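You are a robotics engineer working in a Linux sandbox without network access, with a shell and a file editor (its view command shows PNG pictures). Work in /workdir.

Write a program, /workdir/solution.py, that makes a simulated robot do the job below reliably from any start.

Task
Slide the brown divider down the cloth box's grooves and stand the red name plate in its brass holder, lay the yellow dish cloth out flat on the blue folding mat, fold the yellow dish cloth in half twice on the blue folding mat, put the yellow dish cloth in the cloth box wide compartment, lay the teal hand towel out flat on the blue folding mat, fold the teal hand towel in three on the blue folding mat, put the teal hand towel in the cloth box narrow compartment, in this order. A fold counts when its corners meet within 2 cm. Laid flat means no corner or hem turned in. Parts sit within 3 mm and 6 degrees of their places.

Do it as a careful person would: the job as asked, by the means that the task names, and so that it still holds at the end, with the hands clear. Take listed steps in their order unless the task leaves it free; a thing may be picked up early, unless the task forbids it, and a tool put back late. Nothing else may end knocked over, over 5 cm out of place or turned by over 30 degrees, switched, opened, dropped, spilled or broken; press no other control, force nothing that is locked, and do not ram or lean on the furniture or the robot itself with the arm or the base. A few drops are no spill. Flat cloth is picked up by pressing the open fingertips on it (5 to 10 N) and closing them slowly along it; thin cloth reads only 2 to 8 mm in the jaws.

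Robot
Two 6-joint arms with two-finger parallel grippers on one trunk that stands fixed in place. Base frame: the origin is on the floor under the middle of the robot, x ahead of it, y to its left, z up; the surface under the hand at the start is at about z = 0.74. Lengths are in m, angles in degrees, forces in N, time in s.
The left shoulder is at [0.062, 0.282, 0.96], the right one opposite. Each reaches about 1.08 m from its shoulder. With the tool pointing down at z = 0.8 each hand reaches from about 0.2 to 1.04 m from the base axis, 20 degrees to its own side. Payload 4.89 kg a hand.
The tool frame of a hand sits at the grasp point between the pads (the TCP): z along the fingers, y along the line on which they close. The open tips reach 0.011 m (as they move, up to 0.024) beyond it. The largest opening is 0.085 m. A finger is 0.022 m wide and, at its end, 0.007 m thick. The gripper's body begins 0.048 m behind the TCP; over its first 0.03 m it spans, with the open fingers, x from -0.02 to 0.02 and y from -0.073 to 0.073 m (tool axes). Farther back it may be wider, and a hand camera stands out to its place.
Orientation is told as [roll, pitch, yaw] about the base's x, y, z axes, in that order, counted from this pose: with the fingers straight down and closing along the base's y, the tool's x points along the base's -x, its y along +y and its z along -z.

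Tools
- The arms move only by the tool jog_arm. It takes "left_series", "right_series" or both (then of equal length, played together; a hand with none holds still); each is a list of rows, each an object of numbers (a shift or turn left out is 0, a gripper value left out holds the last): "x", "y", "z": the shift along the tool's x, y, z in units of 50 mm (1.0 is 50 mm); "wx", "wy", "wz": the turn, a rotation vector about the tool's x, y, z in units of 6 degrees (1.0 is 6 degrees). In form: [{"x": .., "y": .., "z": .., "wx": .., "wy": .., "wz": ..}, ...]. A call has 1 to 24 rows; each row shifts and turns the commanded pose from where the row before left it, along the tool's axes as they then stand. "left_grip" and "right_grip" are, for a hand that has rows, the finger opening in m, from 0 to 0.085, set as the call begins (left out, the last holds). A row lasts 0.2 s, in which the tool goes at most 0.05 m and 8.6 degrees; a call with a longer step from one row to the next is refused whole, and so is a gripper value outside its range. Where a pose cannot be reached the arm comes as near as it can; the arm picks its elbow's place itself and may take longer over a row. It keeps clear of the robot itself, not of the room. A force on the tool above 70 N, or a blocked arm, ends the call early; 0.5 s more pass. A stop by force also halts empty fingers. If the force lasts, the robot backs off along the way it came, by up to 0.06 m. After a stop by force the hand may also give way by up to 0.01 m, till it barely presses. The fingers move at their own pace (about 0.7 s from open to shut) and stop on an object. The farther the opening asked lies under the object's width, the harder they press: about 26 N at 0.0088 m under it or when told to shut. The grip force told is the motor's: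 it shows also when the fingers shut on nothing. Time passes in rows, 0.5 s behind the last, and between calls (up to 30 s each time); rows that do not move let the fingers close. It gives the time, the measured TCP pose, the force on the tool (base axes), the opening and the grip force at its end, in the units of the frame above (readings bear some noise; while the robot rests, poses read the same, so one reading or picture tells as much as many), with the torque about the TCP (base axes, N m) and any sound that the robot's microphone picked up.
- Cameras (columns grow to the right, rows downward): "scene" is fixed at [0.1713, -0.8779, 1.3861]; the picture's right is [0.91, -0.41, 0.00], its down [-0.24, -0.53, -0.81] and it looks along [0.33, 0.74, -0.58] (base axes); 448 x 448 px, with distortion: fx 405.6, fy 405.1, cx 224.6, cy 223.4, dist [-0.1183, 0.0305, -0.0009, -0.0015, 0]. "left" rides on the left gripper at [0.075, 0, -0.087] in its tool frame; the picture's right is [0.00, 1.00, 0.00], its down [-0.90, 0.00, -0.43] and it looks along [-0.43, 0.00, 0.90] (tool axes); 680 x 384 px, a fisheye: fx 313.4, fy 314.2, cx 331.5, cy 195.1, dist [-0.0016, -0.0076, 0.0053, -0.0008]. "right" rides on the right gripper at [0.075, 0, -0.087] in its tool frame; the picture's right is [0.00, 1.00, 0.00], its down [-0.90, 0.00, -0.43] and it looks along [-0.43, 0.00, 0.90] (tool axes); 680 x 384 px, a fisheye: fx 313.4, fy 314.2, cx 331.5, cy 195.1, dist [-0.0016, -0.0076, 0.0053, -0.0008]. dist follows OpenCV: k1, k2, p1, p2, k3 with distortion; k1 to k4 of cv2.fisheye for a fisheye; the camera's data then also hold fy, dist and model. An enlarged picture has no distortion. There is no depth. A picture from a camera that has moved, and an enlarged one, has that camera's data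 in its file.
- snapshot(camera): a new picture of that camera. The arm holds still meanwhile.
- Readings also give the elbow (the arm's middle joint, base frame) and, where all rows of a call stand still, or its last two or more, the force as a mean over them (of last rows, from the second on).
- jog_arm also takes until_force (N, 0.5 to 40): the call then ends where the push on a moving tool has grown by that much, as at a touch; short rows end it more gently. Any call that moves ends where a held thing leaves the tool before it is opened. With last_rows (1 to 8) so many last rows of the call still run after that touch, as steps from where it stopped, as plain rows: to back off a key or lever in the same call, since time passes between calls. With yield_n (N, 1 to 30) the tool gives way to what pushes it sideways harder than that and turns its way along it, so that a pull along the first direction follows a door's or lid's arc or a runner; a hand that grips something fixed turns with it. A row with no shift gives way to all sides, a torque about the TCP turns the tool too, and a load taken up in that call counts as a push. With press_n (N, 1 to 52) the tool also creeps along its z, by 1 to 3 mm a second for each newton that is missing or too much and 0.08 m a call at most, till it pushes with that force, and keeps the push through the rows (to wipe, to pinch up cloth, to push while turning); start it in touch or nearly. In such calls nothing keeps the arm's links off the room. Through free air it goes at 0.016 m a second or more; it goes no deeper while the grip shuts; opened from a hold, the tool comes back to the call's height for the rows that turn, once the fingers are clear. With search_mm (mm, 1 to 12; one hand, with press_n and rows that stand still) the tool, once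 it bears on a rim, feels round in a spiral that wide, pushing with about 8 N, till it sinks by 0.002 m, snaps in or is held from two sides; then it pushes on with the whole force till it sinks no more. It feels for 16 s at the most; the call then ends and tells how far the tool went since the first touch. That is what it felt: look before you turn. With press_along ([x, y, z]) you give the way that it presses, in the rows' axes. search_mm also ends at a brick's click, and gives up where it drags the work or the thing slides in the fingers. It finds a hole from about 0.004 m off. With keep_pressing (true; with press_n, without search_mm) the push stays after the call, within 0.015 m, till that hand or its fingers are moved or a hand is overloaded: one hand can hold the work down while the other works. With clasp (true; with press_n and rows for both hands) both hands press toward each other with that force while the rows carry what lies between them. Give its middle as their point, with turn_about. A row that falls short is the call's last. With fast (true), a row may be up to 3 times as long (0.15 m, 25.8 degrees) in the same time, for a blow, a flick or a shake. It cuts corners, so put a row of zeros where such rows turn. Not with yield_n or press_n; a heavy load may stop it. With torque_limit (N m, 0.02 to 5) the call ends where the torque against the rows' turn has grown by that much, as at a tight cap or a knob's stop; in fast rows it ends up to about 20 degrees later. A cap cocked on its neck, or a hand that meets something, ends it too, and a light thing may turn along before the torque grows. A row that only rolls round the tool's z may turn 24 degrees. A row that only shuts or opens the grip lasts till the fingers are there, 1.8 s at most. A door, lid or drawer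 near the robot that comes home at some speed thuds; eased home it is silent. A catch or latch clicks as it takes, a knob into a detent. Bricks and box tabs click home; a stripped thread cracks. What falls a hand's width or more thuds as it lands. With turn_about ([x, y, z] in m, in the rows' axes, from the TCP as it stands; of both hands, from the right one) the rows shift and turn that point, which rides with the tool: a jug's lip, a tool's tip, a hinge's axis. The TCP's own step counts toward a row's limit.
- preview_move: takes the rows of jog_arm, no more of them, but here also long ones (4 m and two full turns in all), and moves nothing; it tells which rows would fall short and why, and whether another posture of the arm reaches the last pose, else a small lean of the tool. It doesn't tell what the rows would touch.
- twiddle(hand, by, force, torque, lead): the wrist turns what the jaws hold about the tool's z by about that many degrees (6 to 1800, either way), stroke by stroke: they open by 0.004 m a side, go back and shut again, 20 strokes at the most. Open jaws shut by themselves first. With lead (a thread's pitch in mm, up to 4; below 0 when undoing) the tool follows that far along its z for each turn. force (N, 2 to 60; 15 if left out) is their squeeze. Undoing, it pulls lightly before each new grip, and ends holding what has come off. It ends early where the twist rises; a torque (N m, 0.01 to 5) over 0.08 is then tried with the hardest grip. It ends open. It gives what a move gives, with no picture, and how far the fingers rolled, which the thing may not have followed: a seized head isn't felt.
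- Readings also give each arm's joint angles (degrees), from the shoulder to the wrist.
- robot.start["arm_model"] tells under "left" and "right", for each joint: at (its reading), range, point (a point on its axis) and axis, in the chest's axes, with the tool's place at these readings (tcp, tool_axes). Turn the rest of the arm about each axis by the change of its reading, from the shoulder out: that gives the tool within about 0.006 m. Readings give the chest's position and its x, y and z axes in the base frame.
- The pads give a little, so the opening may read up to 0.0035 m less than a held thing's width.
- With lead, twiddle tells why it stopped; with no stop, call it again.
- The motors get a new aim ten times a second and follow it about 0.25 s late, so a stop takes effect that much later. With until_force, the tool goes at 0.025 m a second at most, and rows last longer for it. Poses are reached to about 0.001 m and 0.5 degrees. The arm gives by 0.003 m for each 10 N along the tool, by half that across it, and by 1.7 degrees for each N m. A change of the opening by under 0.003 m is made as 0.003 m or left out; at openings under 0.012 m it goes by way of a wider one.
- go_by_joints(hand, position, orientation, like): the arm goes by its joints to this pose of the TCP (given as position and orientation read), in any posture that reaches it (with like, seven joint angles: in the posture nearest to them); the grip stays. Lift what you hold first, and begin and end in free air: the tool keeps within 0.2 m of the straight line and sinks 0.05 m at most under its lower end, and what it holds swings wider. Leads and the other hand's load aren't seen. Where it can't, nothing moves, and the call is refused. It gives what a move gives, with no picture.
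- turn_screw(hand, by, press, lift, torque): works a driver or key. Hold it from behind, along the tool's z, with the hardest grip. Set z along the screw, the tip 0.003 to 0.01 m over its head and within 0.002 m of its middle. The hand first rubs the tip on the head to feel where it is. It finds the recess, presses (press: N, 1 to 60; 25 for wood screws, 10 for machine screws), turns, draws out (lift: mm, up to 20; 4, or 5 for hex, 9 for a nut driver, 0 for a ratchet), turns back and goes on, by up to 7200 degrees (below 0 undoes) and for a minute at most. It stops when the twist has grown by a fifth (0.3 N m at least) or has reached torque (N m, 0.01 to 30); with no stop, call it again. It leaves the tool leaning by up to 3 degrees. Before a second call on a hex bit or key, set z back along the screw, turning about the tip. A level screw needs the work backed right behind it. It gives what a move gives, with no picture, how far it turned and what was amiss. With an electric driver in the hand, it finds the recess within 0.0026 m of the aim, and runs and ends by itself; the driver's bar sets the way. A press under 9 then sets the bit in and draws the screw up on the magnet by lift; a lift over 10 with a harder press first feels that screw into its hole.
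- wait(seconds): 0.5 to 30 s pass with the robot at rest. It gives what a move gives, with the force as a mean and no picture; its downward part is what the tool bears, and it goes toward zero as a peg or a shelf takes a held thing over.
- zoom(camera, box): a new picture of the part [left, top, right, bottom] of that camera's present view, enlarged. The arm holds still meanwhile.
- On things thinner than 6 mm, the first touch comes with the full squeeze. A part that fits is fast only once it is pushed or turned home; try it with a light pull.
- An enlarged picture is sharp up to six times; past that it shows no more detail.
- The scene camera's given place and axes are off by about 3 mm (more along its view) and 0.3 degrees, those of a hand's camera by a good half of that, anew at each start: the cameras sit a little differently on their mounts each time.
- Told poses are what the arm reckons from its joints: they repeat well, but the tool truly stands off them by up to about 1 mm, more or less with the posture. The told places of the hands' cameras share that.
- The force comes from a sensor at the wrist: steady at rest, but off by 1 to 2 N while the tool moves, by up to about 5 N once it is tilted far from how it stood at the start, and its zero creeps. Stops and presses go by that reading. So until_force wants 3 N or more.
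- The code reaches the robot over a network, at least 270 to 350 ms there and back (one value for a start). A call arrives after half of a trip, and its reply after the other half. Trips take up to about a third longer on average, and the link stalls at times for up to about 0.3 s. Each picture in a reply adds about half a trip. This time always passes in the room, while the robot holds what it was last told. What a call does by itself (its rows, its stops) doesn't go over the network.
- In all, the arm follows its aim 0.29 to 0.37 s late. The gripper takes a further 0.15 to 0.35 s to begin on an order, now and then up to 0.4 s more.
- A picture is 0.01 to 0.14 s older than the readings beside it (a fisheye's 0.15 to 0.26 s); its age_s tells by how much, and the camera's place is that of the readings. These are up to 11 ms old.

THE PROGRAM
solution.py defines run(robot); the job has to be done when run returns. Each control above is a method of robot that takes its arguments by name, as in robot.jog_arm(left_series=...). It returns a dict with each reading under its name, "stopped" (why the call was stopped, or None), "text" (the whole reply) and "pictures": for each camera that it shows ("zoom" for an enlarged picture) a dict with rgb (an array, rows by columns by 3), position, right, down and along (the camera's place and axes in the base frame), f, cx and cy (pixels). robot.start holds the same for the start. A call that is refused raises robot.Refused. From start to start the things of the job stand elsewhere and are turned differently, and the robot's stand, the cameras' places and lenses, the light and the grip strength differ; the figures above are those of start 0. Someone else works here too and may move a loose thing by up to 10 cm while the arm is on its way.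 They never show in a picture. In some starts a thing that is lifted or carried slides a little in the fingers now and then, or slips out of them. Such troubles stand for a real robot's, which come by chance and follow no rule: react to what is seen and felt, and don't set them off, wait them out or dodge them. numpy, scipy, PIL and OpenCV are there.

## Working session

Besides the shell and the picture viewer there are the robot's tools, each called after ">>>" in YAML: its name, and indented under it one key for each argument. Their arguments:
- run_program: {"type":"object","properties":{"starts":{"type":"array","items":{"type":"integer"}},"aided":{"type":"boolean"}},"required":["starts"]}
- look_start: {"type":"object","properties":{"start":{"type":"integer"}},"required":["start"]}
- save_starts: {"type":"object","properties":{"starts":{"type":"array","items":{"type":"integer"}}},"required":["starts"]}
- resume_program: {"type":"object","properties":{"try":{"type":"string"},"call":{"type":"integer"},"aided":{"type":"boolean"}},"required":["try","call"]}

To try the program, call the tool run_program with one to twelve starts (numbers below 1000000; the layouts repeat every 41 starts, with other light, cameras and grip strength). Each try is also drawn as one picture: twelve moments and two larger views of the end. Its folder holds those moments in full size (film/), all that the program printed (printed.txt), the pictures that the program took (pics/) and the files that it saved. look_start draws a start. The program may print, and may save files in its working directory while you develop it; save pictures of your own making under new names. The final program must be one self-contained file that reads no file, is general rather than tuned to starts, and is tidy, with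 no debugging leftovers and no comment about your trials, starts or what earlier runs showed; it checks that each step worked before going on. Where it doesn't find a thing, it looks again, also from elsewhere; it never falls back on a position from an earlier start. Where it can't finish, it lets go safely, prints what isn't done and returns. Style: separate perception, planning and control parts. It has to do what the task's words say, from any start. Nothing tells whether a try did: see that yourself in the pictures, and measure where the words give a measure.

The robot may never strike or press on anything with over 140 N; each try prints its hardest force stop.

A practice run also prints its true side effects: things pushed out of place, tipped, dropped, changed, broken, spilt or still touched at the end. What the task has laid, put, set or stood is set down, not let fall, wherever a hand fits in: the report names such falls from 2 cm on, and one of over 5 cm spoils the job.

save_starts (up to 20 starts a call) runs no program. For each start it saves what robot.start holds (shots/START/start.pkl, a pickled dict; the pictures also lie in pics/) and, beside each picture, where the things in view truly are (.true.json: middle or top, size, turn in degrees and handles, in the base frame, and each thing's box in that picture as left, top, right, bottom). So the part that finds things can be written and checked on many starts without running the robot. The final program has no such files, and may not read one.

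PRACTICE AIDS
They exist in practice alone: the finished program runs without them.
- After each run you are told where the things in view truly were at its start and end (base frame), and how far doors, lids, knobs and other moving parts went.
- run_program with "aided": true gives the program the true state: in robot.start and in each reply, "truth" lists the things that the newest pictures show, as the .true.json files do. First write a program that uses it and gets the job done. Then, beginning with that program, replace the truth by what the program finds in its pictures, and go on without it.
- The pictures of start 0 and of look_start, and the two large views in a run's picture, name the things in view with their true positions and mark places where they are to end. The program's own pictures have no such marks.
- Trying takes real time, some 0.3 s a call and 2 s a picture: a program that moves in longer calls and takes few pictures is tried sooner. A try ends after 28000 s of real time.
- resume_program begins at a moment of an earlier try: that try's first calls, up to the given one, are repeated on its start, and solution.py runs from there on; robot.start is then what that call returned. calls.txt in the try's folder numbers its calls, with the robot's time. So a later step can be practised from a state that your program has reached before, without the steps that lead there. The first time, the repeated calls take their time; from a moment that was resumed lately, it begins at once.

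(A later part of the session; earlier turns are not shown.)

```bash
cd /workdir && ls runs/063_start19; cat runs/063_start19/printed.txt; grep -n "" runs/063_start19/log.txt | cut -c1-330 | sed -n 20,110p
```

```text
calls.txt
film
film.png
log.txt
pics
printed.txt
solution.py
20:  #34 jog 2 rows real 1.7 clock 59.5 {'until_force': 9.0} ('r', [0.5442, -0.3276, 0.7908], -89.5, [-0.2, 0.4], [-0.8, 1.4, 2.7], 0.006, 30.5, -0.26)  
21:  #35 jog 2 rows real 2.1 clock 60.8 {} ('r', [0.5443, -0.3277, 0.7903], -89.5, [-0.2, -0.0], [-1.1, 0.3, 0.8], 0.006, 30.7, -0.02)  
22:  #36 jog 2 rows real 1.9 clock 62.2 {'until_force': 9.0} ('r', [0.5448, -0.3272, 0.7839], -89.8, [0.3, 0.2], [-3.0, 2.9, 4.3], 0.006, 30.8, -0.15)  
23:  #37 jog 2 rows real 1.8 clock 63.6 {} ('r', [0.5448, -0.3271, 0.7836], -89.8, [0.3, 0.1], [-2.6, 2.2, 3.4], 0.006, 30.7, -0.06)  
24:  #38 jog 5 rows real 2.0 clock 65.2 {'until_force': 9.0} ('r', [0.5455, -0.3276, 0.7793], -89.7, [0.1, -0.3], [-0.6, 0.5, 0.1], 0.006, 30.7, 0.14) TOUCH row 4 (right hand): t 
25:  #39 jog 1 rows real 2.0 clock 66.8 {'right_grip': 0.02} ('r', [0.5462, -0.3283, 0.7793], -89.3, [-0.1, -0.2], [-0.4, -0.2, -0.5], 0.0201, 0.1, 0.01)  
26:  #40 jog 3 rows real 1.2 clock 68.4 {} ('r', [0.5457, -0.3281, 0.8315], -89.3, [-0.1, -0.2], [0.1, -0.3, -0.4], 0.0201, 0.2, 0.03)  
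27:  #41 jog 13 rows real 3.2 clock 72.0 {} ('l', [0.3683, 0.322, 1.0004], 0.3, [0.1, -0.1], [0.2, 0.1, -1.2], 0.0852, 0.2, 0.03) ('r', [0.6161, -0.3282, 1.139], -0.2, [8.7, -0.1], [0.4, -0.7, 0.6], 0.0201, 0.0, 0.09)  
28:  #43 jog 1 rows real 1.0 clock 73.8 {} ('l', [0.3695, 0.3226, 0.9995], -0.3, [0.1, -0.1], [0.8, -0.2, -0.5], 0.0852, 0.0, 0.04) ('r', [0.6221, -0.3286, 1.1187], 0.2, [8.9, -0.1], [0.7, -1.1, 0.5], 0.0201, 0.0, 0.14)  
29:  #45 jog 5 rows real 1.9 clock 76.5 {} ('l', [0.3691, 0.3224, 1.0003], -0.3, [-0.3, 0.1], [0.6, -0.5, 0.2], 0.0852, 0.0, 0.08) ('r', [0.445, -0.3276, 1.0707], 0.2, [-14.7, 0.2], [0.5, -0.2, 0.1], 0.0201, 0.1, -0.01)  
30:  #47 jog 5 rows real 2.5 clock 80.0 {} ('l', [0.3688, 0.3225, 1.0003], 0.2, [0.1, -0.2], [0.7, -0.6, -0.1], 0.0852, 0.1, 0.11) ('r', [0.6008, -0.3311, 0.9177], -0.2, [11.0, -0.1], [0.2, -0.4, 0.0], 0.0201, 0.1, 0.05)  
31:  #49 jog 3 rows real 1.4 clock 82.1 {} ('l', [0.3689, 0.3223, 0.9991], 0.3, [0.3, 0.4], [0.3, 0.0, 0.0], 0.0852, 0.2, 0.02) ('r', [0.581, -0.452, 0.9247], -0.2, [3.6, -0.2], [0.0, -0.2, 0.0], 0.0201, 0.0, 0.01)  
32:  #51 jog 3 rows real 1.7 clock 84.5 {} ('l', [0.3688, 0.3224, 1.0003], -0.2, [-0.3, 0.1], [0.5, -0.5, -0.8], 0.0852, 0.0, 0.08) ('r', [0.525, -0.342, 0.9495], 0.3, [-13.2, 0.1], [-0.4, -0.8, -0.1], 0.0201, 0.0, 0.09)  
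33:  #53 jog 4 rows real 3.2 clock 88.8 {'left_grip': 0.0, 'right_grip': 0.0} ('l', [0.3692, 0.3224, 1.0003], -0.2, [-0.1, 0.0], [0.3, -0.7, -0.3], 0.0, 25.4, 0.12) ('r', [0.5468, -0.4129, 0.8202], 0.3, [-0.1, -0.0], [0.5, -0.2, 0.3], 0.0, 25.8, 0.0)  
34:  #54 jog 9 rows real 3.1 clock 91.7 {'until_force': 9.0} ('r', [0.5457, -0.4131, 0.7908], 0.3, [-0.0, -0.0], [0.3, -0.3, 1.2], 0.0, 22.1, 0.09) TOUCH row 9 (right hand): t 
35:  #55 jog 5 rows real 1.9 clock 93.7 {'left_grip': 0.0, 'right_grip': 0.0} ('l', [0.3691, 0.3224, 1.0002], -0.2, [-0.1, 0.0], [0.2, -0.3, -0.8], 0.0, 26.0, 0.08) ('r', [0.5445, -0.2437, 0.8206], 0.3, [-0.0, 0.2], [-0.3, -0.5, 0.4], 0.0, 25.7, 0.07)  
36:  #56 jog 9 rows real 2.5 clock 96.7 {'until_force': 9.0} ('r', [0.5446, -0.2441, 0.7908], 0.8, [-0.0, -0.0], [-0.4, -0.1, 0.7], 0.0, 21.5, 0.04) TOUCH row 9 (right hand): t 
37:Done: sliding the brown divider down its grooves
38:  #57 jog 9 rows real 4.0 clock 100.4 {} ('l', [0.3691, 0.3224, 1.0003], -0.2, [-0.1, 0.0], [0.4, -0.3, -0.5], 0.0, 25.8, 0.07) ('r', [0.616, -0.3291, 1.1385], 0.0, [8.6, -0.0], [0.0, -0.8, -0.4], 0.0, 25.9, 0.1)  
39:  #59 jog 1 rows real 1.3 clock 102.2 {} ('l', [0.3691, 0.3224, 1.0003], 0.3, [-0.1, -0.0], [0.3, -0.2, -0.4], 0.0, 26.2, 0.05) ('r', [0.6217, -0.3279, 1.1183], -0.0, [9.1, -0.2], [0.8, -0.5, 0.4], 0.0, 26.2, 0.06)  
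40:  #61 jog 6 rows real 3.3 clock 106.0 {} ('l', [0.3692, 0.3224, 1.0002], -0.2, [-0.0, -0.1], [0.4, -0.5, -0.8], 0.0, 26.1, 0.08) ('r', [0.6824, -0.0776, 1.0709], -0.2, [-14.7, 0.2], [-0.2, -0.5, -0.3], 0.0, 25.2, 0.03)  
41:  #63 jog 6 rows real 3.7 clock 109.6 {} ('l', [0.3692, 0.3224, 1.0002], -0.2, [-0.0, -0.1], [0.1, 0.3, -0.4], 0.0, 26.6, -0.04) ('r', [0.8988, -0.123, 0.9391], 0.1, [-6.2, -0.2], [0.0, -0.5, 0.0], 0.0, 26.1, 0.04)  
42:  #65 jog 3 rows real 2.9 clock 112.7 {} ('l', [0.3687, 0.3221, 1.0001], 0.3, [0.2, 0.4], [0.3, 0.2, -0.9], 0.0, 25.9, -0.01) ('r', [0.8744, -0.2435, 0.948], 0.2, [-13.3, 0.1], [-0.1, -0.7, 0.2], 0.0, 26.0, 0.06)  
43:  #67 jog 3 rows real 2.0 clock 115.9 {} ('l', [0.3691, 0.3221, 0.9998], -0.2, [-0.0, -0.1], [0.2, -0.3, 0.0], 0.0, 25.2, 0.05) ('r', [0.8078, -0.1355, 0.9735], 0.0, [-25.9, -0.0], [-0.2, 0.3, 0.2], 0.0, 26.3, -0.09)  
44:  #69 jog 14 rows real 4.1 clock 121.3 {'right_grip': 0.02} ('l', [0.3691, 0.3221, 0.9998], 0.3, [0.0, -0.1], [0.4, -0.5, -0.1], 0.0, 26.2, 0.08) ('r', [0.877, -0.089, 0.8483], -89.9, [0.2, 0.0], [0.1, -0.5, 0.2], 0.0201, 0.1, 0.06)  
45:  #70 jog 14 rows real 2.9 clock 125.0 {'until_force': 5.0} ('r', [0.8775, -0.0877, 0.7963], -89.9, [-0.2, 0.2], [0.2, -0.9, 0.3], 0.0201, 0.0, 0.12)  
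46:  #71 jog 1 rows real 2.0 clock 126.6 {'right_grip': 0.0} ('r', [0.8775, -0.0877, 0.7964], -89.9, [-0.2, 0.2], [0.2, -1.0, 0.2], 0.006, 30.2, 0.14)  
47:  #72 jog 3 rows real 1.7 clock 128.2 {} ('r', [0.8776, -0.0876, 0.8377], -89.9, [-0.2, 0.2], [0.3, -0.3, -0.5], 0.006, 30.2, 0.03)  
48:  #73 jog 7 rows real 3.8 clock 130.6 {} ('r', [0.7425, -0.3269, 0.8368], -89.4, [0.0, -0.2], [0.2, -0.4, -0.4], 0.006, 31.1, 0.03)  
49:  #75 jog 1 rows real 1.6 clock 132.2 {} ('r', [0.7427, -0.3268, 0.8375], -89.4, [0.0, -0.2], [-0.2, -0.8, -0.2], 0.006, 30.0, 0.11)  
50:  #76 jog 2 rows real 2.3 clock 133.6 {} ('r', [0.7426, -0.3268, 0.8375], -89.4, [0.0, -0.2], [-0.1, -0.5, 0.1], 0.006, 30.6, 0.06)  
51:  #77 jog 4 rows real 2.2 clock 135.3 {'until_force': 4.0} ('r', [0.7424, -0.3268, 0.8218], -89.9, [0.2, 0.3], [-0.4, -0.5, 0.0], 0.006, 30.4, 0.06)  
52:  #78 jog 2 rows real 1.9 clock 136.7 {} ('r', [0.7424, -0.3269, 0.8219], -89.9, [0.2, 0.3], [-0.1, -0.6, 0.0], 0.006, 30.2, 0.07)  
53:  #79 jog 2 rows real 1.6 clock 138.1 {'until_force': 9.0} ('r', [0.7422, -0.3269, 0.8156], -89.5, [0.1, -0.1], [-2.3, 0.2, 1.4], 0.006, 30.6, 0.11)  
54:  #80 jog 2 rows real 1.7 clock 139.5 {} ('r', [0.7422, -0.327, 0.8154], -89.5, [0.1, 0.0], [-1.9, -0.2, 0.5], 0.006, 30.6, 0.13)  
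55:  #81 jog 2 rows real 2.4 clock 140.8 {'until_force': 9.0} ('r', [0.7428, -0.3269, 0.8088], -89.6, [0.2, 0.3], [-4.7, -0.5, 3.9], 0.006, 30.5, -0.08)  
56:  #82 jog 2 rows real 2.1 clock 142.2 {} ('r', [0.7428, -0.3266, 0.8081], -89.6, [0.2, 0.2], [-4.6, -0.9, 2.3], 0.006, 30.8, 0.02)  
57:  #83 jog 5 rows real 3.1 clock 144.4 {'until_force': 9.0} ('r', [0.7423, -0.3267, 0.7965], -89.7, [-0.0, 0.2], [-1.0, -0.5, 1.2], 0.006, 30.4, 0.08) TOUCH row 5 (right hand): t 
58:  #84 jog 1 rows real 1.6 clock 146.0 {'right_grip': 0.02} ('r', [0.7433, -0.3271, 0.7965], -89.6, [-0.2, -0.2], [-0.4, -1.0, 0.7], 0.0201, 0.0, 0.12)  
59:  #85 jog 3 rows real 1.4 clock 147.5 {} ('r', [0.743, -0.3268, 0.8478], -89.6, [-0.2, -0.2], [0.3, -0.7, -0.3], 0.0201, 0.0, 0.08)  
60:  #86 jog 13 rows real 3.4 clock 151.2 {} ('l', [0.3689, 0.3225, 0.9999], 0.3, [0.0, -0.1], [0.4, 0.2, -0.7], 0.0, 26.0, -0.02) ('r', [0.6152, -0.329, 1.1385], 0.0, [8.5, 0.1], [0.0, -1.3, 0.0], 0.0201, 0.0, 0.17)  
61:  #88 jog 1 rows real 1.2 clock 153.0 {} ('l', [0.3687, 0.3226, 0.9999], -0.2, [-0.0, -0.1], [0.0, -0.1, -0.7], 0.0, 26.1, 0.04) ('r', [0.6245, -0.328, 1.119], 0.4, [8.6, 0.2], [0.0, -0.8, 0.4], 0.0201, 0.0, 0.11)  
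62:  #90 jog 4 rows real 2.2 clock 155.5 {} ('l', [0.3696, 0.3222, 1.0], -0.2, [-0.0, -0.1], [0.0, 0.0, -0.4], 0.0, 25.7, 0.0) ('r', [0.6429, -0.3268, 1.0711], 0.0, [-13.9, -0.1], [-0.1, -0.6, -0.3], 0.0201, 0.1, 0.03)  
63:  #92 jog 6 rows real 2.7 clock 159.2 {} ('l', [0.3689, 0.3222, 1.0004], 0.3, [0.1, 0.3], [-0.3, -0.2, -0.7], 0.0, 26.0, 0.03) ('r', [0.8119, -0.329, 0.9188], -0.1, [10.5, -0.1], [0.1, -0.4, -0.1], 0.0201, 0.0, 0.07)  
64:  #94 jog 3 rows real 2.2 clock 162.2 {} ('l', [0.3689, 0.3225, 1.0001], -0.2, [-0.1, -0.1], [0.1, 0.1, -0.3], 0.0, 25.8, -0.01) ('r', [0.7905, -0.4489, 0.9229], -0.1, [3.6, 0.1], [0.3, -0.9, 1.0], 0.0201, 0.1, 0.13)  
65:  #96 jog 3 rows real 1.8 clock 164.6 {} ('l', [0.3688, 0.3225, 1.0001], -0.2, [-0.1, -0.1], [-0.1, -0.3, -1.0], 0.0, 25.3, 0.05) ('r', [0.7353, -0.3403, 0.9495], -0.2, [-13.3, 0.0], [-0.6, -0.5, 0.3], 0.0201, 0.1, 0.04)  
66:  #98 jog 15 rows real 4.7 clock 170.6 {'right_grip': 0.02} ('l', [0.3691, 0.3223, 1.0], 0.3, [0.1, 0.4], [0.1, -0.6, -0.7], 0.0, 26.2, 0.09) ('r', [0.7417, -0.3743, 0.8568], -82.8, [-2.1, -41.1], [0.4, -1.7, 1.2], 0.0201, 0.0, 0.04) stopped in row 15 (right hand): the arm was blocked; the commanded pose is now the measured o
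67:  #99 jog 1 rows real 1.0 clock 171.8 {'right_grip': 0.02} ('r', [0.7416, -0.3745, 0.8566], -82.6, [-2.1, -41.0], [0.7, -1.2, 1.2], 0.0201, 0.2, 0.01)  ['the right forearm leant on something, up to 7 N', 'stops so far: 1']
68:  #100 jog 3 rows real 1.1 clock 173.1 {} ('r', [0.7384, -0.3747, 0.8607], -82.3, [-1.6, -41.0], [0.9, -2.0, 0.9], 0.0201, 0.1, 0.13) stopped in row 3 (right hand): the arm was blocked; the commanded pose is now the measured one ['the right forearm leant on something, up to 45 N', 'hardest press of base, trunk or arm so far: 
69:  #101 jog 13 rows real 3.0 clock 176.9 {} ('l', [0.3689, 0.3224, 1.0001], 0.3, [-0.1, -0.1], [1.1, -1.2, -0.7], 0.0, 25.8, 0.19) ('r', [0.6175, -0.3289, 1.1385], -0.2, [8.9, -0.4], [0.1, -1.0, -0.4], 0.0201, 0.1, 0.15)  ['the right forearm leant on something, up to 13 N', 'hardest press of base, trunk or arm so far: 40 N', '
70:  #103 jog 1 rows real 2.1 clock 179.6 {} ('l', [0.369, 0.3223, 1.0001], -0.2, [-0.1, -0.1], [0.7, -0.6, -0.4], 0.0, 25.6, 0.11) ('r', [0.6265, -0.3301, 1.1202], 0.3, [8.7, 0.3], [0.2, -0.6, 0.0], 0.0201, 0.0, 0.07)  ['hardest press of base, trunk or arm so far: 40 N', 'stops so far: 2']
71:  #105 jog 4 rows real 1.8 clock 182.2 {} ('l', [0.3691, 0.3223, 1.0], -0.2, [0.2, 0.4], [0.3, -0.7, -0.7], 0.0, 25.5, 0.1) ('r', [0.644, -0.3224, 1.0711], -0.2, [-14.1, -0.1], [-0.6, -0.6, 0.2], 0.0201, 0.1, 0.06)  ['hardest press of base, trunk or arm so far: 40 N', 'stops so far: 2']
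72:  #107 jog 6 rows real 2.2 clock 185.0 {} ('l', [0.3691, 0.3225, 1.0], -0.2, [-0.1, -0.1], [0.1, 0.1, -0.7], 0.0, 25.6, 0.0) ('r', [0.8112, -0.3288, 0.9167], -0.1, [10.9, -0.0], [0.3, -1.0, 0.6], 0.0201, 0.1, 0.13)  ['hardest press of base, trunk or arm so far: 40 N', 'stops so far: 2']
73:  #109 jog 3 rows real 1.7 clock 187.5 {} ('l', [0.3694, 0.3221, 0.9999], 0.3, [-0.1, -0.1], [0.0, -0.2, -1.1], 0.0, 25.8, 0.03) ('r', [0.7908, -0.4514, 0.9255], -0.1, [3.1, 0.1], [0.1, -0.9, 0.4], 0.0201, 0.0, 0.12)  ['hardest press of base, trunk or arm so far: 40 N', 'stops so far: 2']
74:  #111 jog 3 rows real 1.5 clock 189.7 {} ('l', [0.369, 0.3228, 0.9999], 0.3, [0.0, -0.1], [-0.2, -0.4, -0.8], 0.0, 25.7, 0.06) ('r', [0.7341, -0.3418, 0.9486], 0.3, [-13.1, 0.0], [0.3, -0.9, -0.7], 0.0201, 0.1, 0.11)  ['hardest press of base, trunk or arm so far: 40 N', 'stops so far: 2']
75:  #113 jog 15 rows real 4.3 clock 195.7 {'right_grip': 0.02} ('l', [0.3691, 0.3227, 0.9999], -0.2, [-0.1, -0.1], [0.1, 0.1, 0.1], 0.0, 25.9, -0.01) ('r', [0.7421, -0.3742, 0.8579], -82.7, [-2.1, -41.1], [0.8, -1.3, 1.2], 0.0201, 0.1, 0.03) stopped in row 15 (right hand): the arm was blocked; the commanded pose is now the meas
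76:  #114 jog 1 rows real 1.0 clock 196.8 {'right_grip': 0.02} ('r', [0.7421, -0.3742, 0.8579], -82.7, [-2.1, -41.1], [0.7, -1.2, 1.0], 0.0201, 0.0, 0.02)  ['the right forearm leant on something, up to 10 N', 'hardest press of base, trunk or arm so far: 40 N', 'stops so far: 3']
77:  #115 jog 3 rows real 1.6 clock 198.1 {} ('r', [0.7386, -0.3732, 0.8616], -82.6, [-1.4, -41.3], [1.3, -1.9, 1.5], 0.0201, 0.1, 0.05) stopped in row 3 (right hand): the arm was blocked; the commanded pose is now the measured one ['the right forearm leant on something, up to 58 N', 'hardest press of base, trunk or arm so far: 
78:  #116 jog 13 rows real 4.2 clock 201.8 {} ('l', [0.3692, 0.3225, 0.9998], -0.2, [-0.1, -0.1], [0.1, -0.1, -0.6], 0.0, 25.9, 0.02) ('r', [0.615, -0.3307, 1.1369], 0.2, [8.9, 0.0], [0.7, -0.8, 0.0], 0.0201, 0.1, 0.11)  ['the right forearm leant on something, up to 15 N', 'hardest press of base, trunk or arm so far: 46 N', 'sto
79:  #118 jog 1 rows real 1.6 clock 203.6 {} ('l', [0.3689, 0.3226, 0.9999], 0.3, [0.1, 0.4], [0.7, -0.1, -0.6], 0.0, 25.8, 0.03) ('r', [0.6269, -0.3286, 1.12], 0.1, [8.4, -0.3], [-0.3, -0.9, 0.4], 0.0201, 0.0, 0.12)  ['hardest press of base, trunk or arm so far: 46 N', 'stops so far: 4']
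80:  #120 jog 4 rows real 2.0 clock 206.2 {} ('l', [0.3691, 0.3225, 0.9997], -0.2, [-0.0, -0.0], [0.1, -0.5, -0.4], 0.0, 25.6, 0.09) ('r', [0.6441, -0.323, 1.0717], -0.0, [-14.4, 0.2], [-0.1, -0.6, 0.0], 0.0201, 0.1, 0.05)  ['hardest press of base, trunk or arm so far: 46 N', 'stops so far: 4']
81:  #122 jog 6 rows real 2.5 clock 209.1 {} ('l', [0.369, 0.3219, 1.0001], 0.3, [0.0, -0.1], [0.5, 0.4, -0.7], 0.0, 25.7, -0.05) ('r', [0.8109, -0.3297, 0.9158], 0.0, [11.1, 0.2], [0.0, -1.2, -0.1], 0.0201, 0.0, 0.15)  ['hardest press of base, trunk or arm so far: 46 N', 'stops so far: 4']
82:  #124 jog 3 rows real 1.8 clock 211.5 {} ('l', [0.3693, 0.3222, 1.0001], -0.3, [-0.0, -0.1], [0.0, -0.2, -0.1], 0.0, 25.6, 0.05) ('r', [0.7897, -0.4518, 0.9244], -0.0, [3.2, -0.3], [0.3, -0.1, -0.1], 0.0201, 0.1, 0.02)  ['hardest press of base, trunk or arm so far: 46 N', 'stops so far: 4']
83:  #126 jog 3 rows real 2.0 clock 213.7 {} ('l', [0.369, 0.323, 0.9999], 0.2, [0.0, -0.1], [-0.4, 0.0, -0.5], 0.0, 26.4, 0.01) ('r', [0.7357, -0.3403, 0.9485], -0.1, [-13.0, 0.2], [-0.3, -0.7, 0.3], 0.0201, 0.2, 0.06)  ['hardest press of base, trunk or arm so far: 46 N', 'stops so far: 4']
84:  #128 jog 15 rows real 4.8 clock 219.3 {'right_grip': 0.02} ('l', [0.3687, 0.3233, 1.0], 0.2, [-0.0, -0.0], [0.7, -0.2, -0.8], 0.0, 25.6, 0.03) ('r', [0.7419, -0.3752, 0.8573], -83.6, [-2.2, -40.9], [0.5, -1.4, 1.0], 0.0201, 0.1, 0.03) stopped in row 15 (right hand): the arm was blocked (forearm on something outside); the co
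85:  #129 jog 1 rows real 1.2 clock 220.5 {'right_grip': 0.02} ('r', [0.7419, -0.3752, 0.8573], -83.6, [-2.2, -40.9], [0.5, -1.6, 0.7], 0.0201, 0.0, 0.09)  ['the right forearm leant on something, up to 10 N', 'hardest press of base, trunk or arm so far: 46 N', 'stops so far: 5']
86:  #130 jog 3 rows real 2.0 clock 221.8 {} ('r', [0.7387, -0.3747, 0.8599], -83.3, [-1.7, -41.0], [0.9, -1.7, 0.7], 0.0201, 0.1, 0.1) stopped in row 3 (right hand): the arm was blocked; the commanded pose is now the measured one ['the right forearm leant on something, up to 62 N', 'hardest press of base, trunk or arm so far: 5
87:  #131 jog 13 rows real 4.1 clock 225.4 {} ('l', [0.3689, 0.322, 0.9999], 0.2, [0.0, -0.1], [0.8, -0.2, -0.3], 0.0, 25.6, 0.04) ('r', [0.6172, -0.3296, 1.1382], -0.0, [8.9, -0.3], [0.3, -1.5, -0.3], 0.0201, 0.1, 0.2)  ['the right forearm leant on something, up to 12 N', 'hardest press of base, trunk or arm so far: 50 N', 'sto
88:  #133 jog 1 rows real 1.5 clock 227.2 {} ('l', [0.3692, 0.3219, 1.0], -0.3, [-0.0, -0.1], [-0.3, 0.1, -0.5], 0.0, 25.6, 0.0) ('r', [0.6268, -0.3289, 1.1191], -0.2, [8.7, 0.4], [0.5, -1.3, 0.0], 0.0201, 0.1, 0.18)  ['hardest press of base, trunk or arm so far: 50 N', 'stops so far: 6']
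89:  #135 jog 4 rows real 2.4 clock 229.7 {} ('l', [0.3684, 0.3224, 0.9999], 0.2, [0.1, 0.0], [-0.1, -0.4, -0.5], 0.0, 25.7, 0.07) ('r', [0.6445, -0.324, 1.0713], -0.1, [-14.4, -0.2], [-0.2, -0.3, 0.2], 0.0201, 0.1, 0.02)  ['hardest press of base, trunk or arm so far: 50 N', 'stops so far: 6']
90:  #137 jog 6 rows real 2.2 clock 232.5 {} ('l', [0.3692, 0.3224, 0.9999], -0.3, [-0.0, -0.1], [0.5, 0.4, -0.3], 0.0, 25.3, -0.05) ('r', [0.8104, -0.3269, 0.9167], 0.3, [11.3, -0.1], [0.6, -0.4, 0.4], 0.0201, 0.1, 0.05)  ['hardest press of base, trunk or arm so far: 50 N', 'stops so far: 6']
91:  #139 jog 3 rows real 1.8 clock 234.7 {} ('l', [0.3693, 0.3223, 0.9997], 0.2, [-0.0, -0.0], [0.2, -0.1, -0.4], 0.0, 26.2, 0.03) ('r', [0.7898, -0.4503, 0.9248], -0.2, [3.1, 0.1], [-0.5, -0.7, 0.1], 0.0201, 0.1, 0.07)  ['hardest press of base, trunk or arm so far: 50 N', 'stops so far: 6']
92:  #141 jog 3 rows real 2.0 clock 236.8 {} ('l', [0.3685, 0.3229, 1.0008], 0.2, [-0.0, -0.0], [-0.2, -0.7, -0.6], 0.0, 25.7, 0.13) ('r', [0.7347, -0.34, 0.9488], 0.1, [-13.4, -0.0], [-0.2, -0.8, -0.5], 0.0201, 0.0, 0.11)  ['hardest press of base, trunk or arm so far: 50 N', 'stops so far: 6']
93:  #143 jog 15 rows real 4.2 clock 242.3 {'right_grip': 0.02} ('l', [0.3683, 0.323, 0.9988], -0.3, [-0.0, -0.0], [0.6, -0.1, -0.7], 0.0, 25.7, 0.03) ('r', [0.7418, -0.3748, 0.8558], -84.4, [-1.8, -41.0], [0.8, -2.1, 1.2], 0.0201, 0.1, 0.1) stopped in row 15 (right hand): the arm was blocked; the commanded pose is now the measu
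94:  #144 jog 1 rows real 1.0 clock 243.5 {'right_grip': 0.02} ('r', [0.7419, -0.3748, 0.8558], -84.4, [-1.8, -41.0], [0.9, -2.2, 0.8], 0.0201, 0.0, 0.15)  ['the right forearm leant on something, up to 10 N', 'hardest press of base, trunk or arm so far: 50 N', 'stops so far: 7']
95:  #145 jog 3 rows real 1.1 clock 244.8 {} ('r', [0.7382, -0.3747, 0.8581], -84.2, [-1.1, -41.0], [1.0, -1.8, 0.4], 0.0201, 0.1, 0.16) stopped in row 3 (right hand): the arm was blocked (forearm on something outside); the commanded pose is now the measured one ['the right forearm leant on something, up to 63 N', 'hardest press
96:  #146 jog 13 rows real 3.8 clock 248.4 {} ('l', [0.3681, 0.3226, 0.9995], -0.3, [-0.0, -0.0], [0.1, -0.7, -0.7], 0.0, 26.1, 0.11) ('r', [0.6168, -0.3296, 1.138], 0.1, [8.9, -0.2], [0.4, -0.4, -0.2], 0.0201, 0.1, 0.05)  ['the right forearm leant on something, up to 19 N', 'hardest press of base, trunk or arm so far: 55 N', 's
97:  #148 jog 1 rows real 1.3 clock 250.2 {} ('l', [0.3691, 0.3226, 1.0009], 0.2, [-0.0, -0.0], [-0.5, -0.3, -0.9], 0.0, 26.0, 0.05) ('r', [0.6266, -0.3289, 1.119], -0.1, [8.6, -0.0], [0.6, -0.9, 0.1], 0.0201, 0.0, 0.13)  ['hardest press of base, trunk or arm so far: 55 N', 'stops so far: 8']
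98:  #150 jog 4 rows real 2.2 clock 252.8 {} ('l', [0.3688, 0.3225, 0.9999], 0.2, [-0.0, -0.0], [0.0, 0.0, -0.3], 0.0, 25.7, 0.02) ('r', [0.6444, -0.3238, 1.0717], -0.0, [-14.4, 0.1], [-0.1, -0.8, 0.1], 0.0201, 0.0, 0.08)  ['hardest press of base, trunk or arm so far: 55 N', 'stops so far: 8']
99:  #152 jog 6 rows real 2.7 clock 255.7 {} ('l', [0.3687, 0.3226, 1.0], -0.3, [-0.1, 0.0], [0.6, 0.0, -0.7], 0.0, 25.6, 0.01) ('r', [0.811, -0.3277, 0.9161], -0.0, [11.0, -0.1], [1.0, -0.1, 0.0], 0.0201, 0.1, 0.02)  ['hardest press of base, trunk or arm so far: 55 N', 'stops so far: 8']
100:  #154 jog 3 rows real 1.9 clock 258.1 {} ('l', [0.3693, 0.3222, 0.9994], 0.2, [-0.1, -0.0], [0.3, 0.0, -0.8], 0.0, 25.9, 0.02) ('r', [0.7907, -0.4513, 0.9253], 0.0, [3.1, -0.0], [0.3, -1.4, -0.8], 0.0201, 0.0, 0.2)  ['hardest press of base, trunk or arm so far: 55 N', 'stops so far: 8']
101:  #156 jog 3 rows real 1.7 clock 260.2 {} ('l', [0.3693, 0.3224, 1.0004], 0.2, [-0.0, -0.0], [0.7, -0.9, 0.1], 0.0, 25.1, 0.14) ('r', [0.7345, -0.3407, 0.9491], -0.1, [-13.1, 0.0], [0.2, -0.5, -0.4], 0.0201, 0.1, 0.04)  ['hardest press of base, trunk or arm so far: 55 N', 'stops so far: 8']
102:  #158 jog 15 rows real 5.3 clock 266.5 {'right_grip': 0.02} ('l', [0.3694, 0.3223, 1.0004], 0.2, [-0.1, -0.0], [0.4, -0.4, -0.4], 0.0, 25.7, 0.05) ('r', [0.7411, -0.3628, 0.8556], -83.3, [-1.7, -41.1], [1.0, -2.1, 0.7], 0.0201, 0.1, 0.16) stopped in row 15 (right hand): the arm was blocked (forearm on something outside); th
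103:  #159 jog 1 rows real 1.1 clock 267.7 {'right_grip': 0.02} ('r', [0.7411, -0.3627, 0.8558], -83.3, [-1.8, -41.1], [1.0, -2.0, 0.9], 0.0201, 0.0, 0.12)  ['hardest press of base, trunk or arm so far: 55 N', 'stops so far: 9']
104:  #160 jog 3 rows real 1.4 clock 269.2 {} ('r', [0.7383, -0.3748, 0.8735], -83.0, [-1.5, -41.0], [0.5, -2.0, 0.5], 0.0201, 0.1, 0.16) stopped in row 3 (right hand): the arm was blocked; the commanded pose is now the measured one ['the right forearm leant on something, up to 44 N', 'hardest press of base, trunk or arm so far:
105:  #161 jog 13 rows real 3.7 clock 272.8 {} ('l', [0.3684, 0.3228, 1.0003], 0.2, [-0.1, -0.0], [0.3, 0.0, 0.2], 0.0, 25.5, 0.01) ('r', [0.6174, -0.3302, 1.1385], -0.1, [9.0, -0.2], [0.9, -0.9, -0.6], 0.0201, 0.0, 0.12)  ['the right forearm leant on something, up to 20 N', 'hardest press of base, trunk or arm so far: 55 N', 's
106:  #163 jog 1 rows real 1.5 clock 274.6 {} ('l', [0.3684, 0.3218, 1.0003], 0.2, [-0.1, -0.0], [0.4, -0.1, -0.4], 0.0, 26.1, 0.03) ('r', [0.6266, -0.3271, 1.1193], 0.3, [8.6, 0.0], [0.3, -1.5, 0.4], 0.0201, 0.0, 0.21)  ['hardest press of base, trunk or arm so far: 55 N', 'stops so far: 10']
107:  #165 jog 4 rows real 2.0 clock 277.1 {} ('l', [0.369, 0.3229, 1.0002], -0.3, [-0.1, 0.0], [-0.1, 0.0, 0.0], 0.0, 25.6, 0.01) ('r', [0.6446, -0.3237, 1.0715], -0.2, [-14.2, -0.1], [-0.2, -0.7, -0.3], 0.0201, 0.0, 0.08)  ['hardest press of base, trunk or arm so far: 55 N', 'stops so far: 10']
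108:  #167 jog 6 rows real 2.5 clock 279.9 {} ('l', [0.369, 0.3229, 0.9998], -0.3, [0.3, -0.2], [0.0, -0.6, -0.4], 0.0, 25.8, 0.09) ('r', [0.8105, -0.3298, 0.9167], -0.1, [11.0, 0.2], [0.4, -0.4, 0.0], 0.0201, 0.1, 0.07)  ['hardest press of base, trunk or arm so far: 55 N', 'stops so far: 10']
109:  #169 jog 3 rows real 2.0 clock 282.2 {} ('l', [0.369, 0.3214, 0.9999], 0.1, [-0.1, 0.1], [0.8, -0.7, -0.4], 0.0, 25.4, 0.09) ('r', [0.7903, -0.4506, 0.9244], -0.1, [2.9, -0.3], [0.7, -0.8, 0.5], 0.0201, 0.0, 0.1)  ['hardest press of base, trunk or arm so far: 55 N', 'stops so far: 10']
110:  #171 jog 3 rows real 1.9 clock 284.4 {} ('l', [0.3687, 0.3231, 0.9997], 0.1, [-0.1, 0.1], [0.6, -0.4, -0.3], 0.0, 26.0, 0.06) ('r', [0.735, -0.3413, 0.9486], 0.1, [-13.2, 0.3], [-1.6, -1.1, -0.3], 0.0201, 0.1, 0.13)  ['hardest press of base, trunk or arm so far: 55 N', 'stops so far: 10']
```

```bash
cd /workdir && cat src/10_camera.py src/13_parts.py
```

```text
# =============================================================================
# Perception: cameras and colours
# =============================================================================

MAT_CHROMA = np.array([-0.18, 0.35])  # log(R/G), log(B/G) under neutral light


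def camera_place(data, mount):
    """A camera's position and axes, set right by how it sits on its mount (mm and tenths of a degree)."""
    axes = np.array([data["right"], data["down"], data["along"]], float)
    return data["position"] + mount[:3] @ axes / 1000.0, rotation(np.divide(mount[3:], 10.0)) @ axes


class Picture:
    """A hand camera's picture, with the camera's colour cast and mounting error taken off."""

    def __init__(self, data, cast=(0.0, 0.0), mount=(0.0,) * 6):
        self.data = data
        self.position, self.axes = camera_place(data, mount)
        self.focal = np.array([data["f"], data.get("fy", data["f"])])
        self.middle = np.array([data["cx"], data["cy"]])
        self.fisheye = data.get("model") == "fisheye"
        gain = np.exp([-cast[0], 0.0, -cast[1]])
        self.rgb = ((np.asarray(data["rgb"]) + 2.0) * gain).astype(np.float32)

    def project(self, points):
        seen = (np.asarray(points, float) - self.position) @ self.axes.T
        if self.fisheye:
            radius = np.hypot(seen[..., 0], seen[..., 1]) + 1e-12
            angle = np.arctan2(radius, seen[..., 2])
            scale = angle * np.polyval([*self.data["dist"][::-1], 1.0], angle ** 2) / radius
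        else:
            scale = 1.0 / np.maximum(seen[..., 2], 1e-6)
        return self.middle + self.focal * seen[..., :2] * scale[..., None]

    def rays(self, pixels):
        """The lines of sight through pixels of an enlarged picture."""
        return at_height((pixels - self.middle) / self.focal, 1.0) @ self.axes

    def sample(self, points):
        """The colours at a 2-D array of points; zero where the picture does not show them."""
        pixels = self.project(points).astype(np.float32)
        return cv2.remap(self.rgb, pixels[..., 0], pixels[..., 1], cv2.INTER_LINEAR)


class Raster:
    """A metric grid on a level plane: rows along x, columns along y."""

    def __init__(self, points, step, margin=0.0):
        points = np.asarray(points, float)[:, :2]
        self.origin, self.step = points.min(axis=0) - margin, step
        self.shape = tuple(np.ceil((np.ptp(points, axis=0) + 2 * margin) / step).astype(int))
        self.xy = self.origin + step * np.stack(np.indices(self.shape), axis=-1)

    def view(self, picture, z):
        return picture.sample(at_height(self.xy, z))

    def read(self, image, xy):
        cells = (np.asarray(xy, float) - self.origin) / self.step
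        return ndimage.map_coordinates(np.float32(image), np.moveaxis(cells, -1, 0), order=1, mode="nearest")

    def disc(self, diameter):
        width = 2 * int(round(diameter / self.step / 2)) + 1
        return cv2.getStructuringElement(cv2.MORPH_ELLIPSE, (width, width))

    def blob(self, mask, thinnest, least_area):
        """The largest patch of the mask that is nowhere too thin, holes filled; or None."""
        mask = cv2.morphologyEx(np.uint8(mask), cv2.MORPH_OPEN, self.disc(thinnest))
        count, labels, stats, _ = cv2.connectedComponentsWithStats(mask)
        areas = stats[1:, cv2.CC_STAT_AREA] * self.step ** 2
        if count < 2 or areas.max() < least_area:
            return None
        return ndimage.binary_fill_holes(labels == 1 + areas.argmax())

    def outline(self, mask, spacing=0.001):
        """The mask's border, counter-clockwise in even steps."""
        borders, _ = cv2.findContours(np.uint8(mask), cv2.RETR_EXTERNAL, cv2.CHAIN_APPROX_NONE)
        ring = self.origin + self.step * max(borders, key=len)[:, 0, ::-1]
        if cv2.contourArea(np.float32(ring), oriented=True) < 0:
            ring = ring[::-1]
        ring = ndimage.gaussian_filter1d(ring, 1.0, axis=0, mode="wrap")
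        ring = np.vstack([ring, ring[:1]])
        run = np.r_[0.0, np.cumsum(np.linalg.norm(np.diff(ring, axis=0), axis=1))]
        marks = np.arange(0.0, run[-1], spacing)
        return np.column_stack([np.interp(marks, run, ring[:, k]) for k in (0, 1)])


def chroma(rgb, blur=1.0):
    """log(R/G) and log(B/G): colour without brightness."""
    logs = np.log((cv2.GaussianBlur(rgb, (0, 0), blur) if blur else rgb) + 0.5)
    return logs[..., 0] - logs[..., 1], logs[..., 2] - logs[..., 1]


def is_blue(red, blue):
    return (blue > 0.18) & (red < -0.03) & (red > -0.45)


def is_wood(red, blue):
    return (blue < -0.13) & (red > 0.04)


def redness(red, blue):
    """Zero for the table, the mat and the pale wood, in light or shade."""
    return red + 0.48 * blue


def is_brown(red, blue):
    return (redness(red, blue) > 0.075) & (redness(red, blue) < 0.3) & (blue < 0.12)


def is_red(red, blue):
    return redness(red, blue) > 0.38


def is_yellow(red, blue):
    return (blue < -0.42) & (red < 0.1 - 0.25 * blue)


def is_yellowish(red, blue):
    return (blue < -0.22) & (red < 0.15 - 0.25 * blue)


def is_deep_yellow(red, blue):
    return (blue < -0.58) & (red < 0.1 - 0.25 * blue)


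def is_teal(red, blue):
    return (red < -0.35) & (blue < 0.1)


def is_tealish(red, blue):
    return (red < -0.2 - 0.5 * np.maximum(blue, 0.0)) & (blue < 0.14)

# =============================================================================
# Perception: the box and its parts
# =============================================================================

BOX_SIZE, BOX_WALL, BOX_RIM_Z = np.array([0.312, 0.296]), 0.006, TABLE_Z + 0.036
PART_THICKNESS = 0.006
HALF_TURNS = ((0, 0, 0), (0, 0, 180), (180, 0, 0), (0, 180, 0))


@dataclass(frozen=True)
class Part:
    """A board that is to stand on edge in the box. Its axes run through it, along it and up it."""
    name: str
    length: float
    height: float
    colour: object
    seat_offset: float        # ahead of the middle of the box
    lettering: float = 0.0    # above the middle of both faces

    @property
    def size(self):
        return np.array([PART_THICKNESS, self.length, self.height])

    def corners(self, frame):
        return frame.world(np.array(list(product((-0.5, 0.5), repeat=3))) * self.size)

    def alike(self, frame):
        """The frames in which the part looks just as in this one."""
        return [frame.moved(turn=turn) for turn in HALF_TURNS[:2 if self.lettering else 4]]

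    def seat(self, box):
        return Frame(at_height(box.world([self.seat_offset, 0.0]), BOX_FLOOR_Z + self.height / 2),
                     rotation([0.0, 0.0, box.yaw]))

    def offset(self, frame, other):
        """How far the part's corners are apart between two frames, seen from above."""
        return min(np.linalg.norm((self.corners(alike) - self.corners(other))[:, :2], axis=1).max()
                   for alike in self.alike(frame))


DIVIDER = Part("brown divider", 0.282, 0.045, is_brown, -0.0335)
NAME_PLATE = Part("red name plate", 0.06, 0.07, is_red, 0.1635, lettering=0.018)


def compartment(box, wide):
    """The floor of the box on one side of the divider."""
    sign = 1.0 if wide else -1.0
    ends = DIVIDER.seat_offset + sign * PART_THICKNESS / 2, sign * (BOX_SIZE[0] / 2 - BOX_WALL)
    return Rect(box.world([np.mean(ends), 0.0]), np.array([np.ptp(ends), BOX_SIZE[1] - 2 * BOX_WALL]), box.yaw)


def spot_box(picture, mat):
    """The box's rim, roughly; or None."""
    table = table_top(mat)
    raster = Raster(table.corners(), 0.003)
    colours = chroma(raster.view(picture, BOX_RIM_Z))
    coloured = is_wood(*colours) | is_yellow(*colours) | is_tealish(*colours)
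    coloured &= mat.overhang(raster.xy) > -0.1
    coloured = ndimage.binary_fill_holes(cv2.morphologyEx(np.uint8(coloured), cv2.MORPH_CLOSE, raster.disc(0.006)))
    wood = raster.blob(is_wood(*colours) & (colours[1] > -0.42), 0.006, 0.004)
    if wood is None:
        return None
    middle = Rect.around(raster.xy[wood]).centre
    blob = raster.blob(coloured & (np.linalg.norm(raster.xy - middle, axis=-1) < 0.3), 0.09, 0.6 * BOX_SIZE.prod())
    return None if blob is None else replace(Rect.around(raster.xy[blob]), size=BOX_SIZE)


def measure_box(picture, rough):
    return fit_top(picture, rough, BOX_RIM_Z, (0.024, 0.012, 0.006), is_wood)


def box_stayed(picture, box):
    """Whether what shows of the box's rim is where it was measured."""
    errors = side_errors(box, trace_rect(picture, box, BOX_RIM_Z, 0.012, is_wood))
    return np.sum(np.abs(errors) < 0.003) > max(15, 0.6 * len(errors))


def spot_part(part, picture, mat):
    """The rough outline of a part anywhere on the table; or None."""
    raster = Raster(table_top(mat).corners(), 0.002)
    mask = np.uint8(part.colour(*chroma(raster.view(picture, TABLE_Z + 0.025), 0.5)))
    blob = raster.blob(cv2.morphologyEx(mask, cv2.MORPH_CLOSE, raster.disc(0.004)), 0.004, 0.005 * part.length)
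    return None if blob is None else raster.outline(blob, 0.005)


class Silhouette:
    """The outline of a part in an enlarged picture, and the middle of its lettering."""

    def __init__(self, part, picture):
        self.part, self.picture = part, picture
        colours = chroma(picture.rgb)
        excess = redness(*colours) - np.median(redness(*colours))
        strength = cv2.GaussianBlur(picture.rgb[..., 0], (0, 0), 1.0) * (1.0 - np.exp(-excess))
        sharp = cv2.morphologyEx(np.uint8(strength > 0.45 * ndimage.maximum_filter(strength, 7)), cv2.MORPH_CLOSE, np.ones((5, 5)))
        mask = cv2.morphologyEx(sharp & (excess > 0.055), cv2.MORPH_OPEN, np.ones((3, 3)))
        count, labels = cv2.connectedComponents(mask)
        share = np.bincount(labels[part.colour(*colours) & (mask > 0)], minlength=count) ** 2 / np.bincount(labels.ravel())
        self.outline = cv2.findContours(np.uint8(labels == share.argmax()), cv2.RETR_EXTERNAL, cv2.CHAIN_APPROX_NONE)[0][0][:, 0]
        self.area = cv2.contourArea(self.outline) * share.any()
        inside = cv2.erode(cv2.fillConvexPoly(np.zeros_like(mask), cv2.convexHull(self.outline), 1), np.ones((15, 15), np.uint8))
        letters = np.argwhere((inside > mask) & (picture.rgb[..., 1] > np.percentile(picture.rgb[..., 1], 30)))[:, ::-1]
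        self.lettering = letters.mean(axis=0) if part.lettering and len(letters) > 0.04 * self.area else None

    def scale(self, frame):
        """Metres to a pixel at the part."""
        return (frame.centre - self.picture.position) @ self.picture.axes[2] / self.picture.focal[0]

    def tangent_planes(self):
        """The outward normals of planes through the camera that touch the outline all round."""
        ways = direction(np.arange(0.0, 360.0, 10.0)).T
        touch = self.outline[np.argmax(self.outline @ ways.T, axis=0)]
        normals = np.cross(self.picture.rays(touch + left_of(ways.T).T), self.picture.rays(touch))
        return normals / np.linalg.norm(normals, axis=1, keepdims=True)

    def errors(self, frame):
        """How far the outline runs outside that which the part has in this frame."""
        corners = self.picture.project(self.part.corners(frame))
        corners = corners[cv2.convexHull(np.float32(corners), returnPoints=False)[:, 0]]
        outward = np.array([-left_of(unit(side)) for side in np.roll(corners, -1, axis=0) - corners])
        return self.scale(frame) * np.max(self.outline[::5] @ outward.T - np.sum(corners * outward, axis=1), axis=1)

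    def lettering_error(self, frame):
        if self.lettering is None:
            return 0.0
        face = np.copysign(PART_THICKNESS / 2, frame.local(self.picture.position)[0])
        return self.scale(frame) * distance(self.picture.project(frame.world([face, 0.0, self.part.lettering])), self.lettering)


def fit_frame(frame, errors, loss, scale):
    """The frame near the given one that makes the errors small, allowing for an outline that is seen too wide."""
    def weighed(p):
        return np.r_[1000.0 * errors(frame.moved(p[:3] / 1000.0, p[3:6])) - p[6], 2.0 * p[6]]

    best = least_squares(weighed, np.zeros(7), loss=loss, f_scale=1000.0 * scale, max_nfev=40, ftol=1e-4).x
    return frame.moved(best[:3] / 1000.0, best[3:6])


def measure_part(part, pictures, expected):
    """The Frame of a part, however it stands or lies, from its outline in several pictures; or None."""
    views = [view for view in (Silhouette(part, picture) for picture in pictures) if view.area > 1500]
    if len(views) < 2:
        return None
    fullest = max(views, key=lambda view: view.area)
    normals = np.vstack([view.tangent_planes() for view in views])
    levels = np.sum(normals * np.repeat([view.picture.position for view in views], len(normals) // len(views), axis=0), axis=1)
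    centre = np.linalg.lstsq(np.column_stack([normals, np.ones(len(normals))]), levels, rcond=None)[0][:3]

    def slack(frame):
        return levels - normals @ frame.centre - np.abs(normals @ frame.axes) @ part.size / 2

    def errors(frame):
        return np.concatenate([view.errors(frame) for view in views])

    def misfit(frame):
        return np.mean(np.log1p((errors(frame) / 0.0005) ** 2)) + 20.0 * fullest.lettering_error(frame)

    guesses = []
    for axes in Rotation.create_group("I").as_matrix()[::2]:
        guess = fit_frame(Frame(centre, axes), slack, "soft_l1", 0.002)
        if all(distance(slack(guess), slack(other)) > 0.005 for other in guesses):
            guesses.append(guess)
    guesses.sort(key=lambda guess: np.abs(slack(guess)).sum())
    fits = [fit_frame(guess.moved(shift), errors, "cauchy", 0.0005)
            for guess in guesses[:4] for shift in ([0.0, 0.0, 0.0], -0.008 * guess.axes[2])]
    if distance(centre, expected.centre) < 0.03:
        fits.append(fit_frame(expected, errors, "cauchy", 0.0005))
    best = min((fit.moved(turn=turn) for fit in fits for turn in HALF_TURNS), key=misfit)
    return best if np.mean(np.abs(errors(best)) < 0.0015) > 0.5 else None


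def set_upright(frame):
    """The frame without a tilt that is too small to be told from none."""
    up = frame.axes[2] * np.sign(frame.axes[2, 2])
    return frame.moved(turn=np.degrees([-up[1], up[0], 0.0])) if abs(up[0]) < 0.06 and abs(up[1]) < 0.02 else frame
```

```bash
cd /workdir && ls runs/063_start19/pics | sed -n 1,200p | tr '\n' ' ' | cut -c1-2500; echo; sed -n 88,100p runs/063_start19/calls.txt | cut -c1-200; cat dev/cam.py | head -40
```

```text
000_left.json 000_left.png 000_right.json 000_right.png 000_scene.json 000_scene.png 002_right.json 002_right.png 005_left.json 005_left.png 006_right.json 006_right.png 008_left.json 008_left.png 010_right.json 010_right.png 012_left.json 012_left.png 013_right.json 013_right.png 016_right.json 016_right.png 019_zoom.json 019_zoom.png 021_right.json 021_right.png 024_zoom.json 024_zoom.png 026_zoom.json 026_zoom.png 029_zoom.json 029_zoom.png 037_right.json 037_right.png 054_right.json 054_right.png 056_zoom.json 056_zoom.png 058_right.json 058_right.png 061_zoom.json 061_zoom.png 063_zoom.json 063_zoom.png 065_zoom.json 065_zoom.png 073_right.json 073_right.png 076_zoom.json 076_zoom.png 078_right.json 078_right.png 081_zoom.json 081_zoom.png 083_zoom.json 083_zoom.png 086_zoom.json 086_zoom.png 093_right.json 093_right.png 109_right.json 109_right.png 111_zoom.json 111_zoom.png 114_right.json 114_right.png 116_zoom.json 116_zoom.png 118_zoom.json 118_zoom.png 121_zoom.json 121_zoom.png 127_right.json 127_right.png 129_zoom.json 129_zoom.png 131_right.json 131_right.png 133_zoom.json 133_zoom.png 136_zoom.json 136_zoom.png 138_zoom.json 138_zoom.png 144_right.json 144_right.png 146_zoom.json 146_zoom.png 148_right.json 148_right.png 151_zoom.json 151_zoom.png 153_zoom.json 153_zoom.png 155_zoom.json 155_zoom.png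 161_right.json 161_right.png 163_zoom.json 163_zoom.png 165_right.json 165_right.png 168_zoom.json 168_zoom.png 170_zoom.json 170_zoom.png 172_zoom.json 172_zoom.png 178_right.json 178_right.png 180_zoom.json 180_zoom.png 182_right.json 182_right.png 184_zoom.json 184_zoom.png 187_zoom.json 187_zoom.png 189_zoom.json 189_zoom.png 195_right.json 195_right.png 197_zoom.json 197_zoom.png 199_right.json 199_right.png 201_zoom.json 201_zoom.png 203_zoom.json 203_zoom.png 205_zoom.json 205_zoom.png 211_right.json 211_right.png 213_zoom.json 213_zoom.png 215_right.json 215_right.png 217_zoom.json 217_zoom.png 220_zoom.json 220_zoom.png 222_zoom.json 222_zoom.png 227_right.json 227_right.png 230_zoom.json 230_zoom.png 232_right.json 232_right.png 234_zoom.json 234_zoom.png 236_zoom.json 236_zoom.png 238_zoom.json 238_zoom.png 

88 153.0 s jog_arm
89 153.3 s zoom
90 155.5 s jog_arm
91 155.8 s snapshot
92 159.2 s jog_arm
93 159.5 s zoom
94 162.2 s jog_arm
95 162.6 s zoom
96 164.6 s jog_arm
97 164.9 s zoom
98 170.6 s jog_arm
99 171.8 s jog_arm
100 173.1 s jog_arm
import json,cv2,numpy as np
def load(f):
    f=f.replace('.png','')
    d=json.load(open(f+'.json'))
    d={k:(np.array(v) if isinstance(v,list) else v) for k,v in d.items()}
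    d['rgb']=cv2.imread(f+'.png')[:,:,::-1].copy()
    return d
def project(c,P):
    Q=(np.asarray(P,float)-c['position'])@np.array([c['right'],c['down'],c['along']]).T
    x,y,z=Q[...,0],Q[...,1],Q[...,2]
    if c.get('model')=='fisheye':
        r=np.hypot(x,y)+1e-12;t=np.arctan2(r,z);k=c['dist']
        s=t*(1+k[0]*t**2+k[1]*t**4+k[2]*t**6+k[3]*t**8)/r
    else: s=1/np.maximum(z,1e-6)
    return np.stack([c['cx']+c['f']*x*s,c['cy']+c.get('fy',c['f'])*y*s],-1)
def ortho(c,x0,x1,y0,y1,z,res):
    xs=np.arange(x0,x1,res);ys=np.arange(y0,y1,res)
    X,Y=np.meshgrid(xs,ys,indexing='ij')
    uv=project(c,np.stack([X,Y,np.full_like(X,z)],-1)).astype(np.float32)
    return cv2.remap(c['rgb'],uv[...,0],uv[...,1],cv2.INTER_CUBIC)
```

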